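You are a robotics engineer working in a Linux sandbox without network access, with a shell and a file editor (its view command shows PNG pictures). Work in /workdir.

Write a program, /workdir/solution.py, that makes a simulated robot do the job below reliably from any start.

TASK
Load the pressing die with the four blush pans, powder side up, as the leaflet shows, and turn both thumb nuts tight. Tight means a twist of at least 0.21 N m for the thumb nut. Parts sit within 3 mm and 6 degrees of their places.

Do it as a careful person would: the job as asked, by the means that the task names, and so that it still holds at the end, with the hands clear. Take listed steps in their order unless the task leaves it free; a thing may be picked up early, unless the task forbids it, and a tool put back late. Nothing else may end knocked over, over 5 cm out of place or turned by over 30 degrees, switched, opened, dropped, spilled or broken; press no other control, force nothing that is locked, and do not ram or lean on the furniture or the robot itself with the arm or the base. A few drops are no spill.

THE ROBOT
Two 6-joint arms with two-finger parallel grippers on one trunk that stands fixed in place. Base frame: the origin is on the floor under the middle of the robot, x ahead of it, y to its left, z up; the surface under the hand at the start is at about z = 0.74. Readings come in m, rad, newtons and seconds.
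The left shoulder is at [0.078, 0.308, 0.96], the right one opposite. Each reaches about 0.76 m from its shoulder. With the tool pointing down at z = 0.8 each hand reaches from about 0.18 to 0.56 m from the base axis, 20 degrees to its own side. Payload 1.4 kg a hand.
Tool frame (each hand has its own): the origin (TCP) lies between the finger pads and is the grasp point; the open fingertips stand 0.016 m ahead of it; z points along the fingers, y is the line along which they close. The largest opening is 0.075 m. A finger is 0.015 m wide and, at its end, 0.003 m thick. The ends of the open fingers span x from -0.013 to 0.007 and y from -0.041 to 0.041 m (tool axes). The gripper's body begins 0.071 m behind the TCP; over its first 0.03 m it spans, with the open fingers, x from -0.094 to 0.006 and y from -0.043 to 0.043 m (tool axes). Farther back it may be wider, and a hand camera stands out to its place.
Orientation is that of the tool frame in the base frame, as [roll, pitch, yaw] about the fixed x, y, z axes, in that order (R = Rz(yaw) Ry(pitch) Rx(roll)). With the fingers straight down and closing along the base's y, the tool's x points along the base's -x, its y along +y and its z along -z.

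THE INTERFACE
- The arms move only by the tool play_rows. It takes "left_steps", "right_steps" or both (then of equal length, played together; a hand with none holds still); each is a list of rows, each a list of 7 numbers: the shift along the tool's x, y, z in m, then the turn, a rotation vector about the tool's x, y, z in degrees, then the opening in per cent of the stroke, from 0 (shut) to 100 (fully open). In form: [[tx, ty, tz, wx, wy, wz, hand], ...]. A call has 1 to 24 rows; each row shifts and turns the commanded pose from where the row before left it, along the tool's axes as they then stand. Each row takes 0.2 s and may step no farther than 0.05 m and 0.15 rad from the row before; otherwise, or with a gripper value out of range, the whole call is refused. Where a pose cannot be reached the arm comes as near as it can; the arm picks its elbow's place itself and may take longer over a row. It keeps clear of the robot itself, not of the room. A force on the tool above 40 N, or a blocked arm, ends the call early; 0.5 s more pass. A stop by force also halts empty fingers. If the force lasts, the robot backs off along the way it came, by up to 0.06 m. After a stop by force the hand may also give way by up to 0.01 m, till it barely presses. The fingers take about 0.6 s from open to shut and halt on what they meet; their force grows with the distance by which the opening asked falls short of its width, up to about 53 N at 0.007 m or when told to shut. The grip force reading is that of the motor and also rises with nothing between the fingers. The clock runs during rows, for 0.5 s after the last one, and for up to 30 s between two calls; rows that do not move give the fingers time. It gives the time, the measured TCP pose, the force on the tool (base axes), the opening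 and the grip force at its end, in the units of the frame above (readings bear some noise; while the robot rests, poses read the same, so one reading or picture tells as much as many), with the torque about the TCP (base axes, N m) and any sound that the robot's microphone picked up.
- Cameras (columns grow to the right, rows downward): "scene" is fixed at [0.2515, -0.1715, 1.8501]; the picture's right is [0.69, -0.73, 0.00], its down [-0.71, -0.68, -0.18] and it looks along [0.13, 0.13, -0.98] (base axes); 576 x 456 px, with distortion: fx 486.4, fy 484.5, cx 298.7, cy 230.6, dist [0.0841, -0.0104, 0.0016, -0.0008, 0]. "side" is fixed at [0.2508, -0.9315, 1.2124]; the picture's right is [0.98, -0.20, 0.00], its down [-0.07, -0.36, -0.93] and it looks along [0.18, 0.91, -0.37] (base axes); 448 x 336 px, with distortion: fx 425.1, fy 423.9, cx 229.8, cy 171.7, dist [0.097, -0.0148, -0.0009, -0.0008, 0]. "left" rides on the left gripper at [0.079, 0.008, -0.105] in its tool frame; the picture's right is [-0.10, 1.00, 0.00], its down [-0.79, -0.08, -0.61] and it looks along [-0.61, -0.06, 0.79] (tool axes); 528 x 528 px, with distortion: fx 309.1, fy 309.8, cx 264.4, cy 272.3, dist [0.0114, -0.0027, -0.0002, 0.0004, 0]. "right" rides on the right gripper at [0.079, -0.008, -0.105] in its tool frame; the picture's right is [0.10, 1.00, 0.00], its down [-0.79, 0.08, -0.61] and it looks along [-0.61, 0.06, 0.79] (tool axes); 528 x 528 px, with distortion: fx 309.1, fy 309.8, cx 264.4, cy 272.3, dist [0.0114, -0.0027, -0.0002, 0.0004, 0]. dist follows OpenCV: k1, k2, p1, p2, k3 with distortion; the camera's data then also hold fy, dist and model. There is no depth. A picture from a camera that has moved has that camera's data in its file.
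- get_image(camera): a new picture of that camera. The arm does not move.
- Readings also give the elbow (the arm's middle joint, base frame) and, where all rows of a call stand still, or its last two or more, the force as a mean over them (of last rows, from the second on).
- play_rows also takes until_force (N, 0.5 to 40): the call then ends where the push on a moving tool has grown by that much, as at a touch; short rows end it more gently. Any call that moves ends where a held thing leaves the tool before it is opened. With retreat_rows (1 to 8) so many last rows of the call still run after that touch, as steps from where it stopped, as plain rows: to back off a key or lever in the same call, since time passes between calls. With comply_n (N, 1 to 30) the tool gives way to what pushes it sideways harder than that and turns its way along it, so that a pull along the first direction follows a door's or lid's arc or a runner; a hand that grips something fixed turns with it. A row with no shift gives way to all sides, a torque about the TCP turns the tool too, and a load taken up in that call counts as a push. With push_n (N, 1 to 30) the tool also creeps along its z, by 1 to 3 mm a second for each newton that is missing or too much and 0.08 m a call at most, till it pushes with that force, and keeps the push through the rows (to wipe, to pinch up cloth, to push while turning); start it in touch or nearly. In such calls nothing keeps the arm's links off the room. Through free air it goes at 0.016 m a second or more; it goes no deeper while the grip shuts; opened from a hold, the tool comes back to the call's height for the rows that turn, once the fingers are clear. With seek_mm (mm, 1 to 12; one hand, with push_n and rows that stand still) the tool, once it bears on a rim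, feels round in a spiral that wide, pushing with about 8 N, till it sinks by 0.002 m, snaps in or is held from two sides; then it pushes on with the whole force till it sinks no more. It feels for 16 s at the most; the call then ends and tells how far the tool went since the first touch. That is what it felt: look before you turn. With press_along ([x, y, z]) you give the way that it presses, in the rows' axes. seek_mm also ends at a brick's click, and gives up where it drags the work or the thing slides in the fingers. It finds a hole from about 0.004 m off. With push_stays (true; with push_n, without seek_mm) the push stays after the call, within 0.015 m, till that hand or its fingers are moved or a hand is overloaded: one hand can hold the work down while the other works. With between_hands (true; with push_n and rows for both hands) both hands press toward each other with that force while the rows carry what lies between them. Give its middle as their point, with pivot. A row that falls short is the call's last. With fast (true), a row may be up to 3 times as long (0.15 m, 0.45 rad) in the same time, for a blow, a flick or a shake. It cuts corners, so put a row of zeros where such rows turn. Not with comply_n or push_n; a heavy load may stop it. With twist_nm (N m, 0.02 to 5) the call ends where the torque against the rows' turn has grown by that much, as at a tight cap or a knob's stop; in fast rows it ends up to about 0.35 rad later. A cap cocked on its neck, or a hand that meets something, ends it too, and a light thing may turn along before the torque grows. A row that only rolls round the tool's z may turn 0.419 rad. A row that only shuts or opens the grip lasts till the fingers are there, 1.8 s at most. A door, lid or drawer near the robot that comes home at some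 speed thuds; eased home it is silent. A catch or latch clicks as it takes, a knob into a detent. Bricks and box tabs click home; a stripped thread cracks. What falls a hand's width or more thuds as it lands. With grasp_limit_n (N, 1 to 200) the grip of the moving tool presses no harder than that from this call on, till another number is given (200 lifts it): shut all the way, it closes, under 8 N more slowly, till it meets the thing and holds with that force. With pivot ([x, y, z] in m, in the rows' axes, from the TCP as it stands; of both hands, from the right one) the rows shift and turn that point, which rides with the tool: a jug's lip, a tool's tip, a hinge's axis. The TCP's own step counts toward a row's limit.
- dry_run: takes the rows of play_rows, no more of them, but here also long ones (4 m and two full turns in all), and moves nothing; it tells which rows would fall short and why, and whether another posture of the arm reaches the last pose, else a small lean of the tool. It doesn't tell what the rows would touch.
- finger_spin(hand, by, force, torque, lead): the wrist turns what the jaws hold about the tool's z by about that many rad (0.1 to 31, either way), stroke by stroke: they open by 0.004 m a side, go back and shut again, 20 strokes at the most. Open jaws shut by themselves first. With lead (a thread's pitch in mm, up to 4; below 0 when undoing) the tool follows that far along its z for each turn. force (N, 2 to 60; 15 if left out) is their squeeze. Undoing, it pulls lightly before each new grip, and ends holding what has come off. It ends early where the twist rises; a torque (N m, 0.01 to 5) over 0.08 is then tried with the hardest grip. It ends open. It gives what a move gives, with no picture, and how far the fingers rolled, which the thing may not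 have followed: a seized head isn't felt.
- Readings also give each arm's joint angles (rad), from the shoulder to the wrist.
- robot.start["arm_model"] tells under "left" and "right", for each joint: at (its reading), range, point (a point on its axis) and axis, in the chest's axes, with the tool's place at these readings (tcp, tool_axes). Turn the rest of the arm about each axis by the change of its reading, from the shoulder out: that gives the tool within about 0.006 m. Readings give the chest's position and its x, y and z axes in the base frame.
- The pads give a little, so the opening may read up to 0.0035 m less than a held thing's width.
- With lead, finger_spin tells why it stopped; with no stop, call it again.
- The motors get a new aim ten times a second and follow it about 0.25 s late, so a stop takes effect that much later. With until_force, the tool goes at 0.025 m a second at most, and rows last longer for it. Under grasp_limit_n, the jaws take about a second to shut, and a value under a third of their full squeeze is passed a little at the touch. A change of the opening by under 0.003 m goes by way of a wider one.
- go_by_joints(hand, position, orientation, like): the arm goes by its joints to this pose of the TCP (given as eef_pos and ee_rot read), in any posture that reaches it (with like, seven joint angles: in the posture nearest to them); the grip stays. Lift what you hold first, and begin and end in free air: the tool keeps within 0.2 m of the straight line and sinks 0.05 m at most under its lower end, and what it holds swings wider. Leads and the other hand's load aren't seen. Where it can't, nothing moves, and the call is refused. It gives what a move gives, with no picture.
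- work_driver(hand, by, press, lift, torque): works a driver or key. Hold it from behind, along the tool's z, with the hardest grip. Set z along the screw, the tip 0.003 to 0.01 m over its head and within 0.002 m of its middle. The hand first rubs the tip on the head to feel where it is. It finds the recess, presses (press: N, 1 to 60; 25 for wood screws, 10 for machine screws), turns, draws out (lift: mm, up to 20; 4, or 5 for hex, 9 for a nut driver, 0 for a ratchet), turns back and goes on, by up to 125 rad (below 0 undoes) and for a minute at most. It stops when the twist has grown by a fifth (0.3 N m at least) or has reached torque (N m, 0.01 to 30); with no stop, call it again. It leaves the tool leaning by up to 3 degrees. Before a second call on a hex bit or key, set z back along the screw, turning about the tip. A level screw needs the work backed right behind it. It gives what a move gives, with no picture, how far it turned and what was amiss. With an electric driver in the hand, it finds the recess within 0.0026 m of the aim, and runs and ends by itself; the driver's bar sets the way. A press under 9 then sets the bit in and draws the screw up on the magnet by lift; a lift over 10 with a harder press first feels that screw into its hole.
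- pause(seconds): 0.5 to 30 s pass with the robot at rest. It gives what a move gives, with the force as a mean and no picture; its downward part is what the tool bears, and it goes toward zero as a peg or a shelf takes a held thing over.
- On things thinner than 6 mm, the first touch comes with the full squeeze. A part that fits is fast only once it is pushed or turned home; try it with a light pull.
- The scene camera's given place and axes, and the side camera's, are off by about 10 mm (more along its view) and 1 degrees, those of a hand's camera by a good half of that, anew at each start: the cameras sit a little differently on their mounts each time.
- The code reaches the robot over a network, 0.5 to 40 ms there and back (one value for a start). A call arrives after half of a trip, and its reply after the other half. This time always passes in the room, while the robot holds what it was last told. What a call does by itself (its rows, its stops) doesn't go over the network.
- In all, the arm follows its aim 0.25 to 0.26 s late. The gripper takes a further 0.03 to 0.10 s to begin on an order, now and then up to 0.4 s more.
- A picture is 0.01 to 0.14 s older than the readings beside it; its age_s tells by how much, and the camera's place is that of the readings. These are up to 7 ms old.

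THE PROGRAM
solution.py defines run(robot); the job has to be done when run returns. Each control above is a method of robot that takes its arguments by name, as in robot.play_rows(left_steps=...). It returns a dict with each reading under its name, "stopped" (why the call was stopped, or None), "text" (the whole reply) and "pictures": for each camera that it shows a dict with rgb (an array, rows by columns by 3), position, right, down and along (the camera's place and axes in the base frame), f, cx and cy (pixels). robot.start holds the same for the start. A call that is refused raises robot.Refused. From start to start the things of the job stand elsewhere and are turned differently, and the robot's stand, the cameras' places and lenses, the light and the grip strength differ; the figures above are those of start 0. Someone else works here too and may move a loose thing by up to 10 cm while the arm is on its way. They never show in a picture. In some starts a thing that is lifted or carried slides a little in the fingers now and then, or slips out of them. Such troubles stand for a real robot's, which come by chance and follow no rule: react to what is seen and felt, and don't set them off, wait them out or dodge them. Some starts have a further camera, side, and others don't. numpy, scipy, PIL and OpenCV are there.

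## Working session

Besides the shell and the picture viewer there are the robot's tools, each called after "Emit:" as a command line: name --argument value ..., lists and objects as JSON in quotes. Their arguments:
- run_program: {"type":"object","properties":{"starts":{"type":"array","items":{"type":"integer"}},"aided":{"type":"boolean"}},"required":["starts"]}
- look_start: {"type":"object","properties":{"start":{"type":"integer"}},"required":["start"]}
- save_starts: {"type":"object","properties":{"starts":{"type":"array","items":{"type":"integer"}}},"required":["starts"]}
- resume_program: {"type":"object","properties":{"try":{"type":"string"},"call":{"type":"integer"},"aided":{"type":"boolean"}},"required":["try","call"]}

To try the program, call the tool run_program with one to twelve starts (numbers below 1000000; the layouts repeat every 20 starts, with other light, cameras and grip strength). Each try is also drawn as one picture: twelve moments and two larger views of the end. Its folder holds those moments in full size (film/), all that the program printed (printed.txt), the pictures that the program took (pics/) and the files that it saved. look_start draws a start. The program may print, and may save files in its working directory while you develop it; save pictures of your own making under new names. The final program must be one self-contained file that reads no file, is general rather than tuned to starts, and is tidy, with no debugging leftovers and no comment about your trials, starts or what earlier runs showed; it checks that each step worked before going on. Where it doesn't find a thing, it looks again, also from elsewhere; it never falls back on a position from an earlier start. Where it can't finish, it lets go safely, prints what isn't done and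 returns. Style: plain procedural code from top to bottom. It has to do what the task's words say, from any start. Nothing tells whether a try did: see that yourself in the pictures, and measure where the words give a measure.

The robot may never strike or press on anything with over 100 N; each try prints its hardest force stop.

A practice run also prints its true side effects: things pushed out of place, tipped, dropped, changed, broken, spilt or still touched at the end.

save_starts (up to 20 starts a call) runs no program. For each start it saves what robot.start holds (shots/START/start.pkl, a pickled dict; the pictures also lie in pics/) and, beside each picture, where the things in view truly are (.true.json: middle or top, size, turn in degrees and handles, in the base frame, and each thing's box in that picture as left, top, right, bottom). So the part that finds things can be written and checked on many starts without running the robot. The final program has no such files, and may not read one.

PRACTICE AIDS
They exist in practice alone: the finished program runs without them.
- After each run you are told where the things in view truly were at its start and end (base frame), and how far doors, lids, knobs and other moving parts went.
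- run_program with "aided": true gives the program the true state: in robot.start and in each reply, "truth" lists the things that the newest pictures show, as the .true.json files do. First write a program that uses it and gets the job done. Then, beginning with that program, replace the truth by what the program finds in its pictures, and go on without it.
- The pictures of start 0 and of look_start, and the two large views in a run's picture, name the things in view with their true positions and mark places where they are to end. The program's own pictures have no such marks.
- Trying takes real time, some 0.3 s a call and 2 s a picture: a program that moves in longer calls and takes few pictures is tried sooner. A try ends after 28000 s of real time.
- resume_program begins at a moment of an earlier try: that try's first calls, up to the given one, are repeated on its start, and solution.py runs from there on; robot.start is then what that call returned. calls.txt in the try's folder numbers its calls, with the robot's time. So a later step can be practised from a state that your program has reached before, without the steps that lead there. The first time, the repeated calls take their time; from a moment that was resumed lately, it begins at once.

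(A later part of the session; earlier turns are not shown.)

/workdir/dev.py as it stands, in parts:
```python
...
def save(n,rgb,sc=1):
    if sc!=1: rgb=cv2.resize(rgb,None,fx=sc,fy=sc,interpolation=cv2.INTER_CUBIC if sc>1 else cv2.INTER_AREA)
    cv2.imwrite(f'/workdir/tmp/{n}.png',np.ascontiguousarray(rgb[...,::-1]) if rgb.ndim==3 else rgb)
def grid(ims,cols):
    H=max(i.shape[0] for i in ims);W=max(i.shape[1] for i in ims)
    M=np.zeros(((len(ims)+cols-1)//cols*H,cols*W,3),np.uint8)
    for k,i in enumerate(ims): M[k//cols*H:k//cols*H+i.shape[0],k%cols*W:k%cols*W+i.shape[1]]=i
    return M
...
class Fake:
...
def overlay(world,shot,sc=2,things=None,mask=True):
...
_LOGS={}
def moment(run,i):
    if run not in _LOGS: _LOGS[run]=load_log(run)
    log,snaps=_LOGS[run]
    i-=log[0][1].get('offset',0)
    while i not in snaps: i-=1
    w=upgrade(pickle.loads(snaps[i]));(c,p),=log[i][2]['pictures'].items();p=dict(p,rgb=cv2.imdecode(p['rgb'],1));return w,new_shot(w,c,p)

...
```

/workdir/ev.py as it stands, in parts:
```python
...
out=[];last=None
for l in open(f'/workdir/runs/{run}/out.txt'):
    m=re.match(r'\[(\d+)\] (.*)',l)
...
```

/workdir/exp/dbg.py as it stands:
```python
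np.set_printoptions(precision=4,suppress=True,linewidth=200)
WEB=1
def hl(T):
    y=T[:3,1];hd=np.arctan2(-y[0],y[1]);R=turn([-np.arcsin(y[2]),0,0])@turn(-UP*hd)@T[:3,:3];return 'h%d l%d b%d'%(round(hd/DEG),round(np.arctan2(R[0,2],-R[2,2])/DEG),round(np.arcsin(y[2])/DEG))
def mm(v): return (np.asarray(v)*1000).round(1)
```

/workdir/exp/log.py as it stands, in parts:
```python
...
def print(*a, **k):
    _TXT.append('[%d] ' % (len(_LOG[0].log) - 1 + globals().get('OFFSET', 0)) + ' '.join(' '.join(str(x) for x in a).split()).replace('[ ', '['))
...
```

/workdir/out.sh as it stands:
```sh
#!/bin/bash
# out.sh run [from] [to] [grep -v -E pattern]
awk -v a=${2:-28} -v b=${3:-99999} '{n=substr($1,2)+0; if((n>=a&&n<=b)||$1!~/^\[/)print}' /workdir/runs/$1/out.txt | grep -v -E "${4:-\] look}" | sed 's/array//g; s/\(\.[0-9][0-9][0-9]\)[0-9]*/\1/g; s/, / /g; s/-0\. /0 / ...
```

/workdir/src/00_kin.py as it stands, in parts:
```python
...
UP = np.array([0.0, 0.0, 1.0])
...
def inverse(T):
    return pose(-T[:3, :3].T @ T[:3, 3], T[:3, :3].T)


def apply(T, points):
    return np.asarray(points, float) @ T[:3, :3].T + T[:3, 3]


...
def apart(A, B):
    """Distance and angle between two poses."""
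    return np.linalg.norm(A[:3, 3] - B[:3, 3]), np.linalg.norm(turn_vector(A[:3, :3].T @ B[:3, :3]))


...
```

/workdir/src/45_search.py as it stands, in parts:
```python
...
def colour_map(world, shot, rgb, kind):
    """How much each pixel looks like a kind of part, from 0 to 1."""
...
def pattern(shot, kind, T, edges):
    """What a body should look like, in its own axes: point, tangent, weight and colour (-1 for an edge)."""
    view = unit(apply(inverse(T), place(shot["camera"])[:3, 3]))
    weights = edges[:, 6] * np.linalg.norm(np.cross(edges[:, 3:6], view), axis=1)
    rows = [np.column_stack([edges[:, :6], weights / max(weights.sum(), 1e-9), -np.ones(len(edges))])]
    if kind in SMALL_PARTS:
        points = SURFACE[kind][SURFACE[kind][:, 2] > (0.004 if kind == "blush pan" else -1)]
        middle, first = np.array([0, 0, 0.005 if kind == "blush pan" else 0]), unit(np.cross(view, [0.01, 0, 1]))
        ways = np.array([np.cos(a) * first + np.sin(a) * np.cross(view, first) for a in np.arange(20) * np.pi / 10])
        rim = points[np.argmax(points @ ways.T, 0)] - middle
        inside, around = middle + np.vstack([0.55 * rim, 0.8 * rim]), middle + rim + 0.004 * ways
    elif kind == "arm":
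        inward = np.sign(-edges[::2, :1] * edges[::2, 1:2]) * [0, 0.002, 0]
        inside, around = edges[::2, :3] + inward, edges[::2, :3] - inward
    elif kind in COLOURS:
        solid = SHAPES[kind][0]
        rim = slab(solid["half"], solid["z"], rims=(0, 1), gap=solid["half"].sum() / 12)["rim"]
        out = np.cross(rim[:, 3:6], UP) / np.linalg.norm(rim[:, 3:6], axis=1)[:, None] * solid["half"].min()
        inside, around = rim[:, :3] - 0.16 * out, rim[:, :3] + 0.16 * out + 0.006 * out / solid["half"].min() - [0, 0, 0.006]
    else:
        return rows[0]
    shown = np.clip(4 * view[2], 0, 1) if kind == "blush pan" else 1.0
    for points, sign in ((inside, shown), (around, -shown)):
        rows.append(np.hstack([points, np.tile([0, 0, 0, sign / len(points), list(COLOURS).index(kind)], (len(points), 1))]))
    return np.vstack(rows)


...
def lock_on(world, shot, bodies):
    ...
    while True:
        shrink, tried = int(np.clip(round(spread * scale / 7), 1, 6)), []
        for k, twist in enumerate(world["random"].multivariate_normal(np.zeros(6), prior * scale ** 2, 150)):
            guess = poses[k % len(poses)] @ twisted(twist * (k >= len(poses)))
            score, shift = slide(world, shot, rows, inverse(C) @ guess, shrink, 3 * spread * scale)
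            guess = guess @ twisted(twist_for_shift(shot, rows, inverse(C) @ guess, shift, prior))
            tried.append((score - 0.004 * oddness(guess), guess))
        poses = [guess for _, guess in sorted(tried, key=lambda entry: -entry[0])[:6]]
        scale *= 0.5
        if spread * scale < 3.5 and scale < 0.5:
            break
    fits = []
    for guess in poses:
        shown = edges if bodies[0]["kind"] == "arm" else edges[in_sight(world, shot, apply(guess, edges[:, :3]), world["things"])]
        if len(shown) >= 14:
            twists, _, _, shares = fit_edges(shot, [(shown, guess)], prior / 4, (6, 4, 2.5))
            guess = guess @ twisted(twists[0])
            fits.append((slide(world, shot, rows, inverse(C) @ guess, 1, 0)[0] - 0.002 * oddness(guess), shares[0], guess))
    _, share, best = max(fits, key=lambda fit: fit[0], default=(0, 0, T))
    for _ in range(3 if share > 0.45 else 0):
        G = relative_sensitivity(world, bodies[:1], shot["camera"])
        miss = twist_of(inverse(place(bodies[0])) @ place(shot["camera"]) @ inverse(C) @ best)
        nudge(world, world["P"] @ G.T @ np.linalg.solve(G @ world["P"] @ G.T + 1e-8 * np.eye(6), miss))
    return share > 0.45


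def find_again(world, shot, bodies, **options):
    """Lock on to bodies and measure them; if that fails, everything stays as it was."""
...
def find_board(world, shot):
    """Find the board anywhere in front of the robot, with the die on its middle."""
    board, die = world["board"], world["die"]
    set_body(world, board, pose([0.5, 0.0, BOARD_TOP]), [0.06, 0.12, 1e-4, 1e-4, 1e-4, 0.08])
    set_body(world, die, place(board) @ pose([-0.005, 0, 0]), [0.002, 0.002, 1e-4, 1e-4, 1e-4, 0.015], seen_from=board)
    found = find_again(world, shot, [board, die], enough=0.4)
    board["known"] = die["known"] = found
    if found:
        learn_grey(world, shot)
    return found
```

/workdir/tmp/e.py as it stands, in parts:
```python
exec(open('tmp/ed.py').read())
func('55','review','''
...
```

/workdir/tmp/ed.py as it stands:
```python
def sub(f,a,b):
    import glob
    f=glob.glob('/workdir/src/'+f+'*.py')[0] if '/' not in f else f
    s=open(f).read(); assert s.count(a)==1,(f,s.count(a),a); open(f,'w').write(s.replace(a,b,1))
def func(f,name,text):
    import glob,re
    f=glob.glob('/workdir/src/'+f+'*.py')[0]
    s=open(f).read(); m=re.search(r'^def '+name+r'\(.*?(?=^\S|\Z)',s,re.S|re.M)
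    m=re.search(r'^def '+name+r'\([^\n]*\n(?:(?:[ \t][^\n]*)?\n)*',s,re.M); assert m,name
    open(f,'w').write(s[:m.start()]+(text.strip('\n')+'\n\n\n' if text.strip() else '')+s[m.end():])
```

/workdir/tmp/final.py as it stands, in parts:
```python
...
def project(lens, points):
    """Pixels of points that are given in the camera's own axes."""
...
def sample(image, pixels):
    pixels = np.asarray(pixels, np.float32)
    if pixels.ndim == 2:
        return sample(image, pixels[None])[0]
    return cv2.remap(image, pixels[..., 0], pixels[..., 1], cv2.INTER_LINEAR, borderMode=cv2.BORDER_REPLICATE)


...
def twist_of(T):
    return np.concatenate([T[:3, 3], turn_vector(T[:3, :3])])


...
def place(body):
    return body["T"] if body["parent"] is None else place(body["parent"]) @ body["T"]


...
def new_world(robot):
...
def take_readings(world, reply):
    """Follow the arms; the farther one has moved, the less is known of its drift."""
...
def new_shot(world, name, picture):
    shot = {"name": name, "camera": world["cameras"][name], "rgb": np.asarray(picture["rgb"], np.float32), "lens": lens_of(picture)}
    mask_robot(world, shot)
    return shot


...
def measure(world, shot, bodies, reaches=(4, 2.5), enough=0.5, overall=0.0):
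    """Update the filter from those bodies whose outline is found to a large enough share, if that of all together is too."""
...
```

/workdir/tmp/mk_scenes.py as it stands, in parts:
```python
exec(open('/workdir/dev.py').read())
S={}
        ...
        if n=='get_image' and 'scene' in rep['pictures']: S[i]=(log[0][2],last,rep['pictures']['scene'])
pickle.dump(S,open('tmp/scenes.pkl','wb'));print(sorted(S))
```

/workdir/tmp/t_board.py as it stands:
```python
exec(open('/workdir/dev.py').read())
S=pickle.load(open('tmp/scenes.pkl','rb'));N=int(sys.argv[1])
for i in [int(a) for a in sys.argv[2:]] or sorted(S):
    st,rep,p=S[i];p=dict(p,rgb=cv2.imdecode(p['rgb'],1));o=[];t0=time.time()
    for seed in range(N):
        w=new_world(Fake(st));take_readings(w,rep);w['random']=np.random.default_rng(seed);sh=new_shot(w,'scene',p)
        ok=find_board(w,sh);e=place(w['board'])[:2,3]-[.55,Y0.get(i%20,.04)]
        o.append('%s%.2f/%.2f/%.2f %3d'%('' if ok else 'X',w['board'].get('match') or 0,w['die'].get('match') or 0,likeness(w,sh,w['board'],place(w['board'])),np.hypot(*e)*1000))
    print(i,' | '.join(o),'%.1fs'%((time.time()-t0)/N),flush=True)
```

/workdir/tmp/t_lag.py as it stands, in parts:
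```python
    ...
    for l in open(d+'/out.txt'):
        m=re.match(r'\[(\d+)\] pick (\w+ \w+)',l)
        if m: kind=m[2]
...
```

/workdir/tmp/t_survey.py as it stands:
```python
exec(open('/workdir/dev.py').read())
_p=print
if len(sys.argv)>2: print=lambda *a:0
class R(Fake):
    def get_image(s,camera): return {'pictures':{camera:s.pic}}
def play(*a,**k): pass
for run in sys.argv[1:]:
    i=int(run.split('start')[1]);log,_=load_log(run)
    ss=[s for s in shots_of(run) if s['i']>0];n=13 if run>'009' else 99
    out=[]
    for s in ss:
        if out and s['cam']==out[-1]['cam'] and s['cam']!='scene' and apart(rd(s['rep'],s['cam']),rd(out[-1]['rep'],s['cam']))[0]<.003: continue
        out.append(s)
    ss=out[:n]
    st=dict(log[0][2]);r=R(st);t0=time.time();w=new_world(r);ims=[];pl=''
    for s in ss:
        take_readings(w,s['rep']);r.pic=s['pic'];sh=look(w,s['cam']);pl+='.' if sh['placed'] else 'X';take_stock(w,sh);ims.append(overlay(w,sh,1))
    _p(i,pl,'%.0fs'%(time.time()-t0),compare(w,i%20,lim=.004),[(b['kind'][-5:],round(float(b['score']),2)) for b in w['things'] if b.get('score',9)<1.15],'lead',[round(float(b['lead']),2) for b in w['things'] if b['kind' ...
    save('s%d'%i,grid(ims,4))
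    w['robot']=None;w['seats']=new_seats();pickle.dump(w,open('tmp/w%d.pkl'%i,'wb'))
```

```bash
cd /workdir && cat > tmp/t_b2.py <<'E'
exec(open('/workdir/dev.py').read())
import inspect
src=open('src/45_search.py').read()
src=src.replace("    _, share, best = max(fits","    print([(round(float(a),2),round(float(b),2)) for a,b,c in fits]);ims.append(draw(world,shot,bodies,max(fits,key=lambda f:f[0])[2]))\n    _, share, best = max(fits")
src=src.replace("        scale *= 0.5\n","        print(shrink,round(spread*scale,1),[round(float(s),2) for s,_ in sorted(tried,key=lambda e:-e[0])[:6]],mm(twist_of(inverse(T)@poses[0])))\n        scale *= 0.5\n")
exec(src)
def draw(w,sh,bodies,G):
    old=[b['T'] for b in bodies];D=G@inverse(old[0])
    for b in bodies: b['T']=D@b['T']
    im=overlay(w,sh,1)
    for b,T in zip(bodies,old): b['T']=T
    return im
S=pickle.load(open('tmp/scenes.pkl','rb'));ims=[]
for i in map(int,sys.argv[1:]):
    st,rep,p=S[i];p=dict(p,rgb=cv2.imdecode(p['rgb'],1))
    w=new_world(Fake(st));take_readings(w,rep);sh=new_shot(w,'scene',p)
    ims.append(np.dstack([colour_map(w,sh,sh['rgb'],'board')*255]*3).astype('u1'))
    find_board(w,sh);print(w['grey'])
save('a',grid(ims,2))
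E
OMP_NUM_THREADS=1 python3 tmp/t_b2.py 134 62
```

```text
6 73.0 [1.07, 1.04, 1.04, 1.04, 1.01, 1.01] [ 46.9  51.9  33.   15.4 -41.8   7.2]
5 36.5 [1.07, 1.06, 1.05, 1.05, 1.04, 1.04] [ 42.6  52.   44.4 -23.4 -21.9  -5.7]
3 18.3 [1.12, 1.11, 1.1, 1.1, 1.1, 1.1] [ 49.3  52.6  41.  -17.4 -44.2   1.4]
1 9.1 [1.17, 1.17, 1.16, 1.16, 1.16, 1.15] [ 45.2  44.2  53.4  35.6 -47.   16.3]
1 4.6 [1.19, 1.19, 1.18, 1.18, 1.18, 1.18] [ 45.1  43.4  53.3  34.5 -50.4  17. ]
[(1.25, 0.64), (1.24, 0.64), (1.25, 0.63), (1.25, 0.64), (1.24, 0.64), (1.22, 0.63)]
{'scene': array([158.5288, 153.2383, 154.9648], dtype=float32)}
6 59.4 [0.95, 0.95, 0.94, 0.94, 0.93, 0.93] [ 39.5 109.5  26.   -3.6   9.3 -10.2]
4 29.7 [1.02, 1.0, 1.0, 0.99, 0.98, 0.98] [ 38.4 105.8  44.1   2.4 -23.4 -26.3]
2 14.9 [1.07, 1.06, 1.06, 1.06, 1.05, 1.05] [ 43.4  99.2  40.2   2.  -21.4  -1.8]
1 7.4 [1.09, 1.08, 1.08, 1.07, 1.06, 1.06] [ 39.8  93.6  53.3   5.7 -27.2  -3.1]
1 3.7 [1.11, 1.1, 1.1, 1.09, 1.09, 1.09] [ 39.9  94.3  51.6  -1.  -27.3  -0.3]
[(1.12, 0.65), (1.13, 0.65), (1.12, 0.64), (1.12, 0.65), (1.12, 0.65), (1.12, 0.64)]
{'scene': array([115.501 , 116.5391, 120.293 ], dtype=float32)}
```

View /workdir/tmp/a.png

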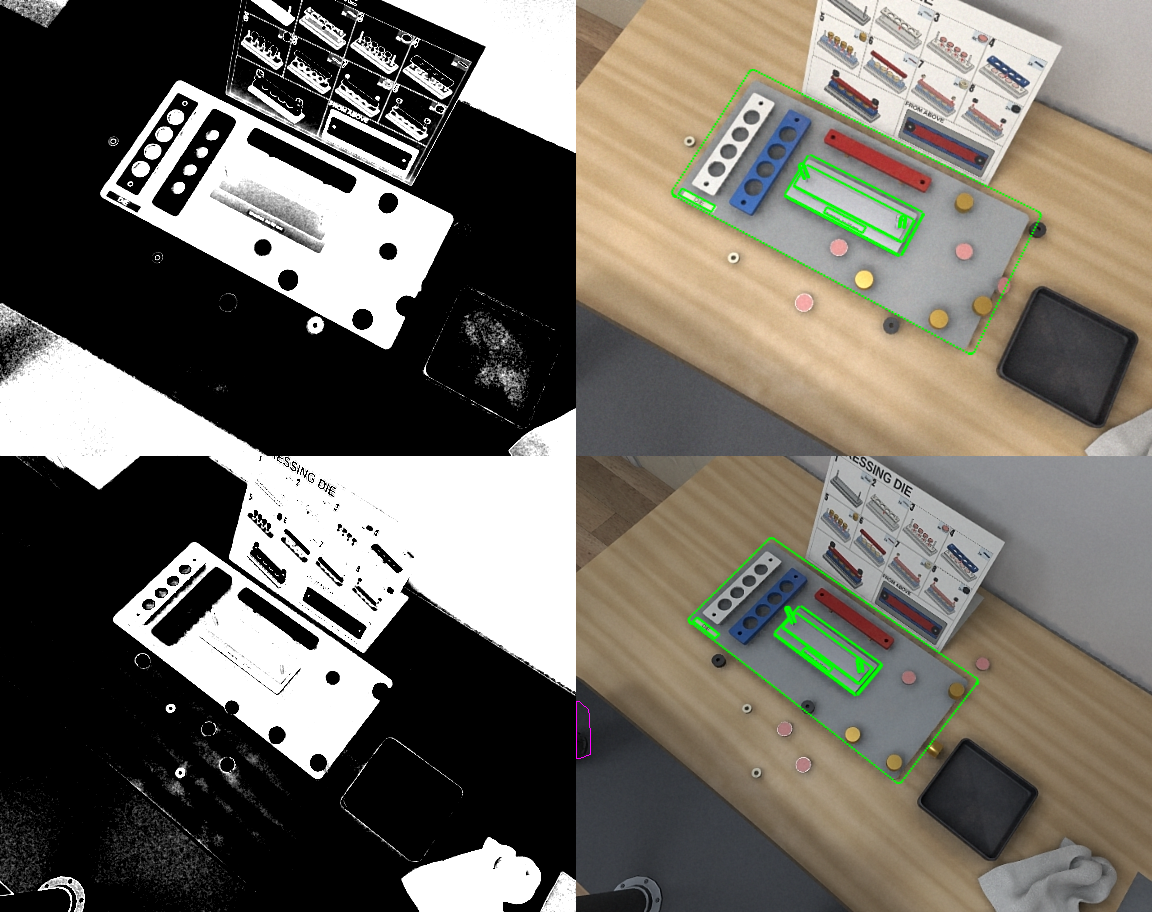

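```bash
cd /workdir && python3 - <<'E'
exec(open('tmp/ed.py').read())
sub('45','''        out = np.cross(rim[:, 3:6], UP) / np.linalg.norm(rim[:, 3:6], axis=1)[:, None] * solid["half"].min()
        inside, around = rim[:, :3] - 0.16 * out, rim[:, :3] + 0.16 * out + 0.006 * out / solid["half"].min() - [0, 0, 0.006]
''','''        out, band = np.cross(rim[:, 3:6], UP) / np.linalg.norm(rim[:, 3:6], axis=1)[:, None], 0.16 * solid["half"].min()
        inside, around = rim[:, :3] - band * out, rim[:, :3] + (band + 0.006) * out - [0, 0, 0.006]
        if kind == "board":
            inside, around = [np.vstack([rim[:, :3] + side * band * out for band in (0.005, 0.012)]) for side in (-1, 1)]
''')
sub('45','''    found = find_again(world, shot, [board, die], enough=0.4)
    board["known"] = die["known"] = found
    if found:
''','''    found = any(find_again(world, shot, [board, die], enough=share) for share in (0.88, 0.88, 0.8, 0.8, 0.6))
    board["known"] = die["known"] = found
    if found:
        measure(world, shot, [die], enough=0.4)
''')
E
export OMP_NUM_THREADS=1; (python3 tmp/t_board.py 4 10 30 41 42 44 45 46 47 49 60 61 62 63 66 68 73 78 86 > tmp/o1.txt &  python3 tmp/t_board.py 4 91 97 104 109 112 115 116 119 120 121 122 125 126 127 128 130 134 137 > tmp/o2.txt; wait); cat tmp/o1.txt tmp/o2.txt | sed 's/0\././g' | cut -c1-100
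```

```text
10 .94/.81/1.34   9 | .94/.81/1.35   8 | .94/.81/1.34   7 | .94/.82/1.33  10 1.3s
30 .96/.86/1.24   7 | .96/.86/1.24   5 | .96/.86/1.24   9 | .96/.86/1.24   4 1.3s
41 .94/.77/1.37  21 | .94/.77/1.36  22 | .94/.77/1.37  23 | .94/.77/1.38  16 1.0s
42 .92/.90/1.24  10 | .92/.90/1.24  10 | .92/.90/1.24   8 | .92/.90/1.24  10 1.2s
44 .98/.84/1.39   5 | .98/.84/1.39   5 | .98/.85/1.40   4 | .98/.84/1.39   6 1.2s
45 .97/.80/1.30   5 | .97/.81/1.30   3 | .97/.81/1.30   6 | .97/.81/1.30   4 1.2s
46 .98/.79/1.27   8 | .98/.79/1.29   6 | .98/.79/1.28   6 | .98/.79/1.28   7 1.2s
47 1.00/.80/1.38   9 | 1.00/.80/1.38   8 | 1.00/.80/1.38   7 | 1.00/.80/1.38  10 1.3s
49 .97/.79/1.46  19 | .97/.79/1.46  18 | .97/.79/1.45  17 | .97/.79/1.46  18 1.3s
60 1.00/.81/1.27  20 | 1.00/.81/1.28  19 | 1.00/.81/1.28  17 | 1.00/.81/1.27   8 1.3s
61 .97/.85/1.35   1 | .97/.85/1.36   1 | .97/.85/1.35   1 | .97/.85/1.34   2 1.3s
62 .96/.81/1.20   4 | .96/.81/1.20   0 | .96/.81/1.20   1 | .96/.81/1.20   2 1.3s
63 .97/.80/1.29  21 | .97/.80/1.30  19 | .97/.80/1.29  21 | .97/.80/1.30  19 1.3s
66 .97/.79/1.20   4 | .97/.79/1.21   3 | .97/.79/1.20   1 | .97/.79/1.20   1 1.3s
68 .97/.83/1.27   7 | .97/.84/1.27   7 | .97/.83/1.27  11 | .97/.84/1.26   8 1.3s
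73 .97/.78/1.36   6 | .97/.78/1.35   7 | .97/.78/1.36   9 | .97/.78/1.36   7 1.3s
78 .97/.78/1.30  10 | .97/.78/1.30  10 | .97/.78/1.30  11 | .97/.78/1.31   9 1.2s
86 .97/.82/1.40  14 | .97/.82/1.40  13 | .97/.82/1.40  15 | .97/.82/1.40  13 1.1s
91 .96/.85/1.23  13 | .96/.86/1.23  16 | .96/.85/1.23  16 | .96/.86/1.23  16 1.3s
97 .95/.84/1.22   4 | .95/.84/1.21   3 | .95/.84/1.21   6 | .95/.84/1.22   4 1.0s
104 .98/.79/1.31  16 | .98/.79/1.31  16 | .98/.79/1.31  16 | .98/.79/1.31  14 1.2s
109 .98/.91/1.32   3 | .98/.91/1.32   3 | .98/.91/1.32   3 | .98/.91/1.32   3 1.2s
112 .95/.88/1.31   5 | .95/.88/1.31   6 | .95/.88/1.31   6 | .95/.88/1.31   6 1.2s
115 .96/.88/1.24  13 | .96/.88/1.23  13 | .96/.88/1.26  11 | .96/.89/1.22  16 1.2s
116 .98/.79/1.25   8 | .99/.79/1.25   8 | .98/.78/1.25  10 | .98/.79/1.24   7 1.0s
119 .97/.81/1.22   8 | .97/.82/1.23   3 | .97/.81/1.22   5 | .97/.81/1.22   6 1.1s
120 .98/.81/1.45  16 | .98/.82/1.45  19 | .98/.82/1.45  25 | .98/.83/1.44  20 1.1s
121 .95/.85/1.35   7 | .94/.86/1.35   7 | .95/.85/1.35   9 | .95/.85/1.34  10 1.1s
122 .93/.86/1.25   3 | .93/.86/1.25   4 | .93/.86/1.25   6 | .93/.86/1.25   5 1.2s
125 .97/.81/1.34   8 | .97/.81/1.33   6 | .97/.81/1.34   8 | .97/.81/1.34   9 1.3s
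126 .98/.79/1.21  14 | .98/.80/1.20  15 | .98/.79/1.20  14 | .98/.79/1.21  13 1.2s
127 .99/.88/1.41  13 | .99/.89/1.40  14 | .99/.88/1.42  11 | .99/.89/1.40  14 1.2s
128 .96/.76/1.24   2 | .96/.76/1.24   0 | .96/.76/1.24   1 | .96/.76/1.24   2 1.2s
130 .95/.83/1.30   5 | .95/.83/1.30   4 | .95/.83/1.30   4 | .95/.83/1.30   5 1.2s
134 .97/.81/1.30  11 | .97/.81/1.30  11 | .97/.81/1.30  11 | .97/.81/1.30  11 1.2s
137 .97/.84/1.29   3 | .97/.83/1.29   3 | .97/.83/1.29   4 | .97/.83/1.29   2 1.2s
```

```bash
cd /workdir && python3 - <<'E'
exec(open('tmp/ed.py').read())
sub('45','''        out, band = np.cross(rim[:, 3:6], UP) / np.linalg.norm(rim[:, 3:6], axis=1)[:, None], 0.16 * solid["half"].min()
        inside, around = rim[:, :3] - band * out, rim[:, :3] + (band + 0.006) * out - [0, 0, 0.006]
        if kind == "board":
            inside, around = [np.vstack([rim[:, :3] + side * band * out for band in (0.005, 0.012)]) for side in (-1, 1)]
''','''        out = np.cross(rim[:, 3:6], UP) / np.linalg.norm(rim[:, 3:6], axis=1)[:, None]
        if kind == "board":
            inside, around = [np.vstack([rim[:, :3] + side * band * out for band in (0.005, 0.012)]) for side in (-1, 1)]
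        else:
            band = 0.16 * solid["half"].min()
            inside, around = rim[:, :3] - band * out, rim[:, :3] + (band + 0.006) * out - [0, 0, 0.006]
''')
s=open('tmp/t_survey.py').read()
s=s.replace("print=lambda *a:0","print=lambda *a:U.append(1) if a and a[0]=='unplaced' else 0").replace("_p=print","_p=print;U=[]").replace("_p(i,pl,","_p(i,pl,len(U),").replace("    save('s%d'","    U.clear();save('s%d'")
open('tmp/t_survey.py','w').write(s)
E
export OMP_NUM_THREADS=1; (python3 tmp/t_survey.py $(cd runs; ls -d 032*) > tmp/o1.txt 2>&1 &  python3 tmp/t_survey.py $(cd runs; ls -d 031* 026_start62 028_start{86,91,97}) > tmp/o2.txt 2>&1; wait); cat tmp/o1.txt tmp/o2.txt | cut -c1-230; for r in $(cd runs; ls -d 032* 031*); do echo -n "$r $(./out.sh $r 0 40 xxx | grep -c unplaced)/$(grep -c unplaced runs/$r/out.txt) "; done
```

```text
120 ............. 0 19s [] [('board', 0.0), ('die', 0.0)] lead [0.05]
121 ............. 0 21s [] [('board', 0.0), ('die', 0.0)] lead []
122 ............. 0 23s [] [('board', 0.0), ('die', 0.0)] lead [0.08]
125 ............. 0 22s ['blush pan [0.568, -0.18, 0.752] err [ 3.2 -0.4 -2.5] tilt 29/29'] [('board', 0.0), ('die', 0.0)] lead [0.06]
126 ............. 0 19s [] [('board', 0.0), ('die', 0.0)] lead []
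127 ............. 0 20s ['blush pan [0.391, -0.124, 0.751] err [-0.2  1.1 -1.2] tilt 6/26', 'brass punch [0.732, -0.226, 0.756] err [ 6.1 -1.5  0.1] tilt 88/90'] [('board', 0.0), ('die', 0.0)] lead []
128 ............. 0 21s [] [('board', 0.0), ('die', 0.0)] lead [0.02]
130 ............. 0 26s [] [('board', 0.0), ('die', 0.0)] lead [0.05]
134 ............. 0 26s [] [('board', 0.0), ('die', 0.0)] lead []
137 ............. 0 21s [] [('board', 0.0), ('die', 0.0)] lead []
62 ............. 0 20s [] [('board', 0.0), ('die', 0.0)] lead []
86 ............. 0 18s [] [('board', 0.0), ('die', 0.0)] lead []
91 ............. 0 22s [] [('board', 0.0), ('die', 0.0)] lead []
97 ............. 0 21s [] [('board', 0.0), ('die', 0.0)] lead []
104 ............. 0 26s [] [('board', 0.0), ('die', 0.0)] lead []
109 ............. 0 19s [] [('board', 0.0), ('die', 0.0)] lead [0.04]
112 ............. 0 20s ['thrust collar [0.374, -0.263, 0.745] err [ 0.2 -1.2  0. ] tilt 0/180'] [('board', 0.0), ('die', 0.0)] lead []
115 ............. 0 24s [] [('board', 0.0), ('die', 0.0)] lead []
116 ............. 0 27s [] [('board', 0.0), ('die', 0.0)] lead []
119 ............. 0 27s [] [('board', 0.0), ('die', 0.0)] lead []
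031_start104 0/0 031_start109 1/1 031_start112 0/0 031_start115 1/1 031_start116 0/0 031_start119 0/0 032_start120 0/2 032_start121 0/0 032_start122 0/0 032_start125 0/0 032_start126 0/0 032_start127 0/0 032_start128 0/0 032_start130 0/0 032_start134 7/9 032_start137 0/0 
```

```bash
cd /workdir && for s in 120 121 122 125 126 127 128 130 137; do python3 ev.py 032_start$s 20 2000 | cut -c1-1900; done
```

```text
032_start120 28 pick nest L [.552 .203 .763] h-90 l45 b0 cost 3.8; ok; 58 blpa; ok; 78 blpa; ok; 96 blpa; ok; 119 blpa; ok; 174 pick guide L [.552 .119 .767] h0 l45 b8 cost 7.0; 184 realign 183 > 152 [- -.5 .1 4.3 .1 -.2]; 207 seated? guide 1.7 .97 1.16; ok; 209 brpu; 221 stopped 16 L hand: the held thing L the tool; the commanded pose; 221 The punch slipped from the fingers.; 221 search punch [.530 -.001 .752 ]; 224 found punch 1.7 [468 -7 764.] [-  1.]; 224 brpu; ok; 248 brpu; ok; 272 brpu; ok; 302 pick punch R [.642 -.4 .757] h2 l36 b0 cost 10.3; 317 load off .6 share .39 .849 [3.4 -.1 3.7 7.8 -48.6 23.4] gap 25.7; 317 put down [.361 -.038 .756] [-.756 -.654  ] h-48 l7 b1; 324 pick punch R [.355 -.031 .757] h43 l48 b0 cost 7.4; 335 stopped 7 R hand: the held thing L the tool; the commanded pose ; 335 The punch slipped from the fingers.; 335 search punch [.297 -.064 .752 ]; 337 found punch 1.37 [390 -86 756.] [-.89 -.45  ]; 337 pick punch R [.39 -.086 .756] h27 l48 b0 cost 9.4; 349 put down [.301 -.058 .753 ] [  1.] h-75 l-42 b0; 356 review punch .73 [301.9 -55.9 753 ] [ - 1.] .23; 356 brpu; ok; 381 pick bar R [.653 -.059 .765] h78 l42 b-22 cost 9.6; 393 realign 104 > 3 [.2 -1.2 -1.1 2.2 26.2 81.3]; 397 unplaced R True; 397 realign 49 > -2 [.5 2.8 -.4 -124.3 48.1 -90.8]; 397 load off 2.8 share .48 .754 [-3.2 -.1 1.5 6.1 162.4 47.5] gap 31; 399 realign 99 > 71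 [  -.1 -5.8 3.1 -4.5]; ok; 416 pick collar L [.33 .065 .745] h-41 l30 b0 cost 3.0; ok; 439 pick collar R [.671 -.216 .757] h8 l42 b0 cost 3.8; ok; 466 thnu; 468 review nut .95 [464.8 -172.1 760.6] [- - 1.] .25; 564 thnu; 687 stopped 12 R hand: the torque grew by the amount asked; the comm; 689 tightened .27 .4; 740 stopped 2 L hand: the torque grew by the amount asked; the comma; 742 tightened .65 -.0; 770 tightened .4 .5; 781 tightened .76 .0; 795 tightened .42 .5; 799 The die is loaded; the nuts held .76 and 
032_start121 28 nepl; 43 realign 269 > 241 [-.6 .4 .1 -2.8 -12.9 7.6]; 79 realign 273 > 216 [1.1 -.9 .1 4.6 14.2 -6 ]; ok; 83 blpa; ok; 106 blpa; ok; 133 blpa; ok; 154 pick pan R [.541 -.216 .757] h10 l18 b0 cost 3.3; 166 put down [.318 .039 .745 ] [  1.] h53 l18 b0; 173 blpa; ok; 204 gupl; ok; 245 brpu; ok; 278 brpu; ok; 308 brpu; ok; 340 brpu; ok; 363 pick bar L [.651 .039 .765] h-90 l36 b21 cost 5.9; 374 realign 113 > 101 [-.3 -1.5 -.7 1 3.2 .5]; ok; 393 thco; ok; 417 thco; ok; 439 thnu; 524 pick nut R [.393 -.24 .753] h-1 l49 b0 cost 3.1; 643 stopped 18 R hand: the torque grew by the amount asked; the comm; 645 tightened .19 .1; 696 stopped 15 L hand: the torque grew by the amount asked; the comm; 698 tightened .22 -.4; 722 tightened .44 .4; 735 tightened .38 -.5; 750 tightened .37 .3; 754 The die is loaded; the nuts held .38 and .37 N m.
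032_start122 28 nepl; ok; 69 blpa; ok; 88 blpa; ok; 109 blpa; ok; 131 pick pan R [.753 -.216 .745] h22 l52 b0 cost 8.5; ok; 151 pick guide L [.552 .27 .767] h0 l24 b8 cost 3.1; ok; 186 brpu; ok; 214 brpu; ok; 244 brpu; ok; 265 pick punch R [.515 -.246 .756] h91 l36 b0 cost 8.7; 280 put down [.301 -.108 .755] [-.025 .171 .984] h-82 l-44 b0; 287 review punch .69 [300.7 -111 752.4] [  1.] .25; 287 brpu; ok; 314 pick bar L [.653 .09 .765] h-90 l36 b21 cost 4.5; 328 realign 110 > 94 [-.2 3.5 .2 -2.7 -7.5 -2.9]; ok; 345 thco; ok; 370 thco; ok; 391 thnu; 480 thnu; 620 stopped 9 L hand: the torque grew by the amount asked; the comma; 628 tightened .41 -.2; 658 stopped 6 L hand: the torque grew by the amount asked; the comma; 660 tightened .82 1.1; 681 tightened .36 .0; 693 tightened .48 .7; 707 tightened .45 .0; 711 The die is loaded; the nuts held .48 and .45 N m.
032_start125 28 nepl; ok; 58 blpa; ok; 78 blpa; ok; 96 blpa; ok; 114 pick pan R [.569 -.183 .749] h-101 l-11 b0 cost 4.4; 117 pick pan R [.566 -.184 .751] h90 l37 b0 cost 4.2; 129 put down [.357 -.083 .745 ] [  1.] h36 l9 b2; 135 blpa; ok; 155 gupl; ok; 186 brpu; ok; 207 brpu; ok; 227 pick punch R [.681 -.017 .765] h25 l54 b0 cost 5.8; 241 put down [.358 -.082 .753 ] [  1.] h66 l53 b0; 247 brpu; ok; 275 pick punch R [.699 -.203 .756] h11 l40 b-1 cost 10.9; 290 put down [.358 -.082 .756] [-.808 -.588  ] h-54 l6 b0; 297 pick punch R [.36 -.082 .757] h38 l49 b0 cost 7.8; 311 put down [.458 -.062 .765 ] [  1.] h151 l-41 b0; 317 brpu; ok; 341 pick bar L [.651 .138 .765] h-90 l24 b21 cost 3.5; 368 seated? bar 1.8 .92 1.16; ok; 370 thco; ok; 396 thco; ok; 420 thnu; 515 pick nut R [.44 -.184 .755] h78 l27 b0 cost 5.8; 529 put down [.359 -.003 .748] [  1.] h135 l-31 b0; 535 thnu; 661 tightened .23 .6; 694 tightened .18 .9; 766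 tightened .89 .4; 777 tightened .54 1.0; 787 tightened .52 -.1; 791 The die is loaded; the nuts held .54 and .52 N m.
032_start126 28 nepl; ok; 62 blpa; ok; 88 blpa; ok; 109 in the way punch; 109 pick punch R [.654 -.294 .765] h1 l36 b0 cost 4.4; 122 put down [.340 .071 .753 ] [  1.] h53 l37 b0; 129 pick pan R [.749 -.265 .745] h3 l50 b0 cost 14.0; ok; 147 blpa; ok; 169 pick guide L [.552 .169 .767] h0 l36 b8 cost 4.3; 181 realign 216 > 206 [-.1 -.2 .4 .5 3.5 .2]; ok; 209 brpu; ok; 232 brpu; ok; 252 brpu; ok; 281 brpu; ok; 313 pick bar R [.653 -.01 .765] h78 l42 b-22 cost 7.1; 325 realign 104 > 3 [- .2 -.5 10.4 11 94.1]; 331 realign 97 > 91 [.4 1.5 -.9 .8 -56.1 -1 ]; 333 realign 114 > 107 [-.4 -1.5 .9 -.1 56.8 -1 ]; ok; 351 thco; ok; 379 thco; ok; 408 thnu; 498 thnu; 623 stopped 13 R hand: the torque grew by the amount asked; the comm; 629 tightened .31 .2; 667 stopped 15 L hand: the torque grew by the amount asked; the comm; 669 tightened .3 .2; 691 tightened .49 -.1; 703 tightened .4 -.4; 719 tightened .39 -.1; 723 The die is loaded; the nuts held .40 and .39 N m.
032_start127 28 nepl; ok; 64 blpa; ok; 85 blpa; ok; 106 blpa; ok; 127 blpa; ok; 145 gupl; 171 realign 172 > 157 [.1 1.2 -.1 .2 -6.1 .7]; ok; 175 pick punch R [.737 -.225 .756] h3 l49 b0 cost 8.3; 179 review punch .18 [701.2 -304.1 753.2] [  1.] .14; 179 found punch 1.36 [729 -324 753.] [  1.]; 193 put down [.358 -.019 .753 ] [  1.] h133 l-40 b0; 200 review punch .84 [358 -22.8 752.7] [-  1.] .14; 200 brpu; 204 pick punch L [.36 -.022 .753] h-47 l54 b0 cost 12.2; 219 put down [.358 -.019 .756] [-.731 -.682  ] h43 l-37 b0; 225 pick punch L [.358 -.021 .755] h-136 l-35 b0 cost 9.2; 240 put down [.358 -.019 .753 ] [  1.] h-47 l54 b0; 246 brpu; ok; 271 brpu; ok; 303 brpu; ok; 329 pick punch R [.728 -.324 .753] h-17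 l50 b0 cost 5.3; ok; 357 pick bar L [.65 .041 .765] h-90 l36 b21 cost 5.0; 371 realign 94 > 87 [-.4 .6 -.6 -1.1 3.6 1.9]; 391 realign 110 > 98 [- .3 .1 -1 12.5  ]; ok; 395 thco; ok; 423 thco; ok; 450 pick nut R [.591 -.193 .76 ] h11 l18 b0 cost 3.7; 462 put down [.358 -.000 .748] [  1.] h45 l18 b0; 469 thnu; 571 thnu; 696 stopped 7 R hand: the torque grew by the amount asked; the comma; 698 tightened .75 .4; 729 stopped 9 L hand: the torque grew by the amount asked; the comma; 731 tightened .78 .9; 752 tightened .43 .6; 763 tightened .39 .8; 786 tightened .44 .5; 790 The die is loaded; the nuts held .39 and .44 N m.
032_start128 28 nepl; 43 realign 244 > 219 [-.1 -1 -.1 1.9 -1.6 10.1]; ok; 63 pick pan R [.4 .048 .752] h154 l0 b-19 cost 3.2; ok; 88 blpa; ok; 116 blpa; 118 review pan -.18 [494.7 -183.6 757 ] [ - 1.] .2; 118 found pan 1.59 [446 -132 757.] [  1.]; 120 blpa; ok; 143 blpa; ok; 161 pick guide L [.551 .167 .767] h0 l36 b8 cost 4.3; 173 realign 166 > 127 [.2 .3 -.7 -2.1 -77.5 -8.1]; ok; 199 brpu; ok; 231 brpu; ok; 251 pick punch R [.729 -.265 .756] h-10 l48 b0 cost 11.2; 264 put down [.360 .009 .753 ] [  1.] h136 l-37 b-1; 270 pick punch R [.359 .01 .753] h46 l54 b0 cost 12.2; 285 put down [.360 .009 .756] [.717 -.696  ] h135 l-37 b0; 291 pick punch R [.359 .01 .756] h-44 l-32 b0 cost 10.0; 307 put down [.360 .009 .755] [.121 .124 .984] h46 l51 b0; 314 brpu; ok; 346 brpu; ok; 370 pick bar R [.651 -.012 .766] h84 l42 b-22 cost 6.5; 379 realign 97 > 68 [-.5 .7 -.4 1.6 11.7 32.6]; ok; 399 thco; ok; 424 thco; ok; 447 thnu; 545 thnu; 663 stopped 23 R hand: the torque grew by the amount asked; the comm; 665 tightened .23 -.0; 720 tightened .2 -.9; 742 tightened .37 -.0; 767 tightened .4 -1.0; 785 tightened .4 -.1; 789 The die is loaded; the nuts held .40 and .40 N m.
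032_start130 28 nepl; ok; 61 blpa; ok; 81 blpa; ok; 105 blpa; ok; 127 blpa; ok; 152 gupl; 165 realign 193 > 173 [ 1.2 -.1 -.1 3.2 .2]; ok; 184 brpu; ok; 208 brpu; ok; 230 brpu; 233 review punch -.17 [618.1 -146.1 769 ] [-.05 -1 .01] .02; 233 found punch 1.48 [661 -74 765.] [ - 1.]; 235 brpu; ok; 260 brpu; ok; 287 pick bar L [.651 .089 .765] h-90 l24 b21 cost 4.4; 328 seated? bar 2.0 .93 1.11; ok; 330 thco; ok; 350 thco; ok; 372 thnu; 466 thnu; 604 stopped 8 L hand: the torque grew by the amount asked; the comma; 606 tightened .19 .4; 642 stopped 13 L hand: the torque grew by the amount asked; the comm; 644 tightened .33 .6; 662 tightened .39 .5; 677 tightened .48 1.1; 678 stopped out of reach; 697 tightened .46 .5; 701 The die is loaded; the nuts held .48 and .46 N m.
032_start137 28 nepl; ok; 62 blpa; ok; 83 blpa; ok; 108 blpa; ok; 129 blpa; ok; 151 pick guide L [.549 .17 .767] h0 l30 b8 cost 3.7; ok; 184 brpu; ok; 214 brpu; ok; 245 brpu; ok; 274 brpu; ok; 295 pick bar R [.651 -.008 .765] h90 l42 b-22 cost 6.1; 307 load off 5.2 share .91 .905 [-.4 -.1 -.6 -12.9 1.5 12 ] gap 31.3; 325 seated? bar 1.9 .82 1.04; ok; 327 thco; ok; 353 thco; ok; 376 thnu; 472 thnu; 592 stopped 8 R hand: the torque grew by the amount asked; the comma; 603 tightened .32 .0; 640 stopped 24 L hand: the torque grew by the amount asked; the comm; 642 tightened .95 -.0; 663 tightened .37 -.2; 674 tightened .78 -.2; 675 stopped out of reach; 688 tightened .41 -.3; 692 The die is loaded; the nuts held .78 and .41 N m.
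```

```bash
cd /workdir && cat > tmp/sheet.py <<'E'
exec(open('/workdir/dev.py').read())
import re
kind=sys.argv[1];ims=[]
for run in sys.argv[2:]:
    last=None;k=None
    for l in open(f'runs/{run}/out.txt'):
        m=re.match(r'\[(\d+)\] pick (\w+ \w+)',l)
        if m: k=m[2]
        m=re.match(r'\[(\d+)\] line',l)
        if m: last=int(m[1])
        if last and k==kind and ('seated?' in l or '] nut' in l):
            w,sh=moment(run,last);ld=w[sh['name']]['load'] or min([t for t in w['things'] if t['kind']==kind],key=lambda t:apart(place(t),w[sh['name']]['T'])[0])
            u,v=project(sh['lens'],apply(inverse(sh['camera']['T']),[0,0,.02])).astype(int)
            im=np.ascontiguousarray(cv2.resize(sh['rgb'].astype('u1')[v-62:v+58,u-55:u+55][::-1,::-1],None,fx=1.3,fy=1.3,interpolation=cv2.INTER_CUBIC))
            cv2.putText(im,'%s:%d'%(run[9:],last),(2,11),0,.4,(0,255,255));ims.append(im);last=None
    _LOGS.clear()
save('a',grid(ims,8))
E
OMP_NUM_THREADS=1 python3 tmp/sheet.py 'brass punch' $(cd runs; ls -d 032*); ./out.sh 032_start137 628 690 'look' | tr '\n' ';' | sed 's/\[[0-9]*\] t//g'| cut -c1-1500; echo; ./out.sh 032_start125 690 770 'look' | tr '\n' ';' | sed 's/\[[0-9]*\] t//g'| cut -c1-1200
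```

```text
[630] nut .82 .4; .04; -.00;[637] nut .93 -.0; .06;[640] stopped stopped in row 24 left hand: the torque grew by the amount asked; the commanded pose is now the me; .01; .95; 1.06;ightened .95 -.0;[645] straddle right h0 l30 b0 90.0 -48.0;[651] nut .85 -.2; .11; .09; .17; .13; .23; .32; .43; .31; .14; .53; .37;ightened .37 -.2;[666] straddle left h0 l36 b0 46.0 -94.0;[671] nut .87 -.2; .78; 1.04;ightened .78 -.2;[675] stopped out of reach;[677] straddle right h0 l30 b0 90.0 -48.0;[683] nut .77 -.3; .27; .25; .42; .41;ightened .41 -.3;

 .22; .14; .13; .22; .18;ightened .18 .9;[697] straddle left h0 l48 b0 36.0 -96.0;[701] nut .96 .5; -.01; .07; -.00; .07; .11; .08; .09; .11; .02; -.03; .01; .03; .14; .05; .07; .03; .06; .22; .13; .02; .18; .12; .07; .08; .12; .05; .21; .10; .15;[734] nut .95 .4; .11; -.03; .08; .05; .11; .32; .10; .28; .10; .11; .21; .20; .20; .19; .22; .22; .23; .29; .23; .23; .27; .29; .32; .27; .25; .32; .36; .12; .32; .89; 1.12;ightened .89 .4;[769] straddle left h0 l12 b0 64.0 -76.0;
```

View /workdir/tmp/a.png

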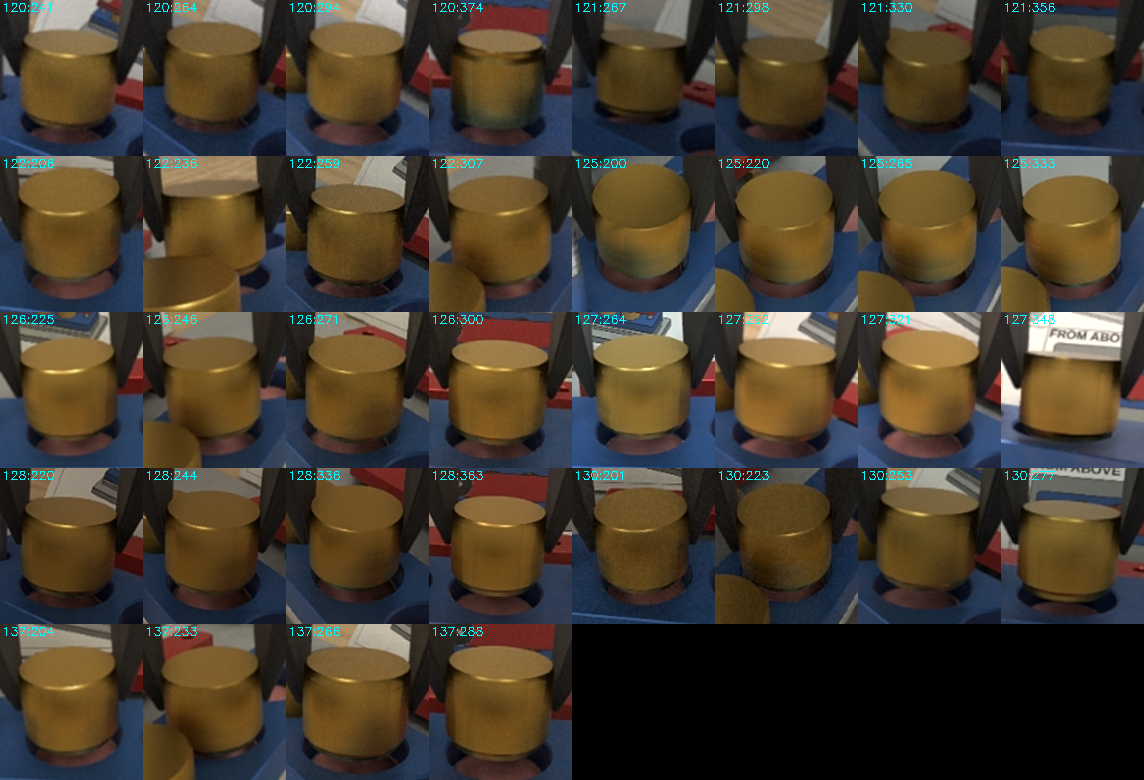

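```bash
cd /workdir && for a in "120 302 381" "127 175 250" "128 251 320"; do set -- $a; ./out.sh 032_start$1 $2 $3 'look|low|line|gripped|put down|stopped' | sed 's/brass punch//; s/load off/L/; s/share//' | awk '{ if ($2=="L") print $1,$2,$3,$4,$5; else print}' | cut -c1-70 | tr '\n' ';'; echo; done; cat > tmp/crops.py <<'E'
exec(open('/workdir/dev.py').read())
ims=[]
for a in sys.argv[1:]:
    run,idx,xy=a.split(':');xy=np.array(xy.split(','),float)/1000 if xy else None
    for i in map(int,idx.split(',')):
        w,sh=moment(run,i);arm=w[sh['name']]
        t=arm['load'] or min([t for t in w['things'] if t['kind']=='brass punch' and t['known']],key=lambda t:np.linalg.norm(place(t)[:2,3]-(arm['T'][:2,3] if xy is None else xy)))
        M=inverse(place(sh['camera']))@place(t);u,v=project(sh['lens'],M[:3,3]);r=.028*sh['lens'][0]/M[2,3]
        g=np.linspace(r,-r,150);im=np.ascontiguousarray(sample(sh['rgb'],np.stack(np.meshgrid(u+g,v+g),-1)).astype('u1'))
        e=(np.array([u,v])-project(sh['lens'],apply(M,[0,0,-.013])))/r*75+75;cv2.circle(im,tuple(e.astype(int)),2,(255,0,0),-1)
        cv2.putText(im,'%s:%d'%(run[9:],i),(2,11),0,.4,(0,255,255));ims.append(im)
save('a',grid(ims,8))
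E
OMP_NUM_THREADS=1 python3 tmp/crops.py 032_start120:304,306,313,324,326,328,337,339,341,347,356,358,360,366,381: 032_start127:177,179,181,189,200,204,206,208,215: 032_start128:253,255,261,270,272,274,291,293:
```

```text
[302] seated?  .9 .91 .82;[302] pick  right [.642 -.4 .757] h2 l36 b0 cost 10.3;[304] review  1.59 [640.7 -398.9 756.6] [.05 -1 -.01] .25;[314] L 1.2 .84 .837;[317] L .6 .39 .849;[324] review  1.47 [354.8 -31.5 756.5] [-.73 -.68 0 ] .25;[324] pick  right [.355 -.031 .757] h43 l48 b0 cost 7.4;[326] review  1.64 [358.4 -27.9 756 ] [-.73 -.68 -.04] .25;[326] review thrust collar 1.36 [330.2 64.9 744.8] [0 0 1] .0;[333] L 1.3 .92 .923;[335] The  slipped from the fingers.;[335] search  [.297 -.064 .752 ];[337] found  1.37 [390 -86 756] [-.89 -.45 0 ];[337] pick  right [.39 -.086 .756] h27 l48 b0 cost 9.4;[339] review  1.36 [391 -85 756.8] [-.89 -.46 .02] .2;[339] review thumb nut 1.26 [466.3 -172.1 760.2] [0 0 1] .25;[346] L .7 1.00 1.0;[349] L 1.7 .97 1.0;[356] review  .73 [301.9 -55.9 753 ] [0 0 1] .23;[356] pick  right [.302 -.056 .753] h60 l36 b0 cost 2.3;[359] review  1.42 [301.7 -57.2 752.4] [0 0 1] .11;[366] L 1.4 .61 .598;[368] L .8 .73 .653;[370] L .2 .63 .616;[372] L .3 .68 .709;[374] L .1 .63 .626;[381] seated?  .3 .72 .65;[381] pick pressure bar right [.653 -.059 .765] h78 l42 b-22 cost 9.6;
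[175] seated? guide plate .6 .96 1.32;[175] pick  right [.737 -.225 .756] h3 l49 b0 cost 8.3;[179] review  1.46 [732.9 -225.4 757.4] [-.99 .13 .01] .25;[179] review  .18 [701.2 -304.1 753.2] [0 0 1] .14;[179] found  1.36 [729 -324 753] [0 0 1];[189] L 1.0 1.00 1.0;[193] L .2 1.00 1.0;[200] review  .84 [358 -22.8 752.7] [0 0 1] .14;[200] pick  left [.358 -.022 .753] h-47 l24 b0 cost 1.6;[204] review  1.25 [359.8 -22.2 753 ] [0 0 -1] .07;[204] pick  left [.36 -.022 .753] h-47 l54 b0 cost 12.2;[206] review  1.42 [361.5 -23 752.8] [0 0 -1] .2;[216] L .6 .79 .730;[219] L .5 .95 .876;[225] review  1.58 [358.5 -20.6 755.2] [-.72 -.7 .01] .25;[225] pick  left [.358 -.021 .755] h-136 l-35 b0 cost 9.2;[228] review  1.62 [357.7 -19.5 755.8] [-.72 -.69 -.02] .25;[237] L 1.0 .90 .904;[240] L .9 .80 .803;[246] review  1.31 [357.7 -17.3 752.8] [0 -.01 1 ] .25;[246] pick  left [.358 -.017 .753] h-46 l30 b0 cost 1.1;[248] review  1.52 [356.4 -16.5 752.3] [0 -.01 1 ] .25;
[251] seated?  .5 .89 .96;[251] pick  right [.729 -.265 .756] h-10 l48 b0 cost 11.2;[253] review  1.4 [731.2 -265.1 756.8] [-.99 .13 .03] .04;[260] L .9 1.00 1.0;[264] L 2.5 1.00 1.0;[270] review  1.5 [359.3 10.6 752.8] [0 0 -1] .18;[270] pick  right [.359 .01 .753] h46 l54 b0 cost 12.2;[272] review  1.39 [362.8 13 752.7] [0 0 -1] .25;[282] L 1.4 .83 .828;[285] L .5 .84 .818;[291] review  1.55 [359.1 10.4 756.2] [.71 -.7 -.03] .25;[291] pick  right [.359 .01 .756] h-44 l-32 b0 cost 10.0;[294] review  1.66 [359.9 10.7 755.8] [.72 -.7 -.03] .25;[304] L 2.4 .94 .922;[307] L .7 .85 .809;[314] review  1.45 [359.4 8.2 753.1] [0 0 1] .25;[314] pick  right [.359 .008 .753] h46 l24 b0 cost 1.1;[316] review  1.6 [358.7 7.8 752.4] [0 0 1] .25;
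```

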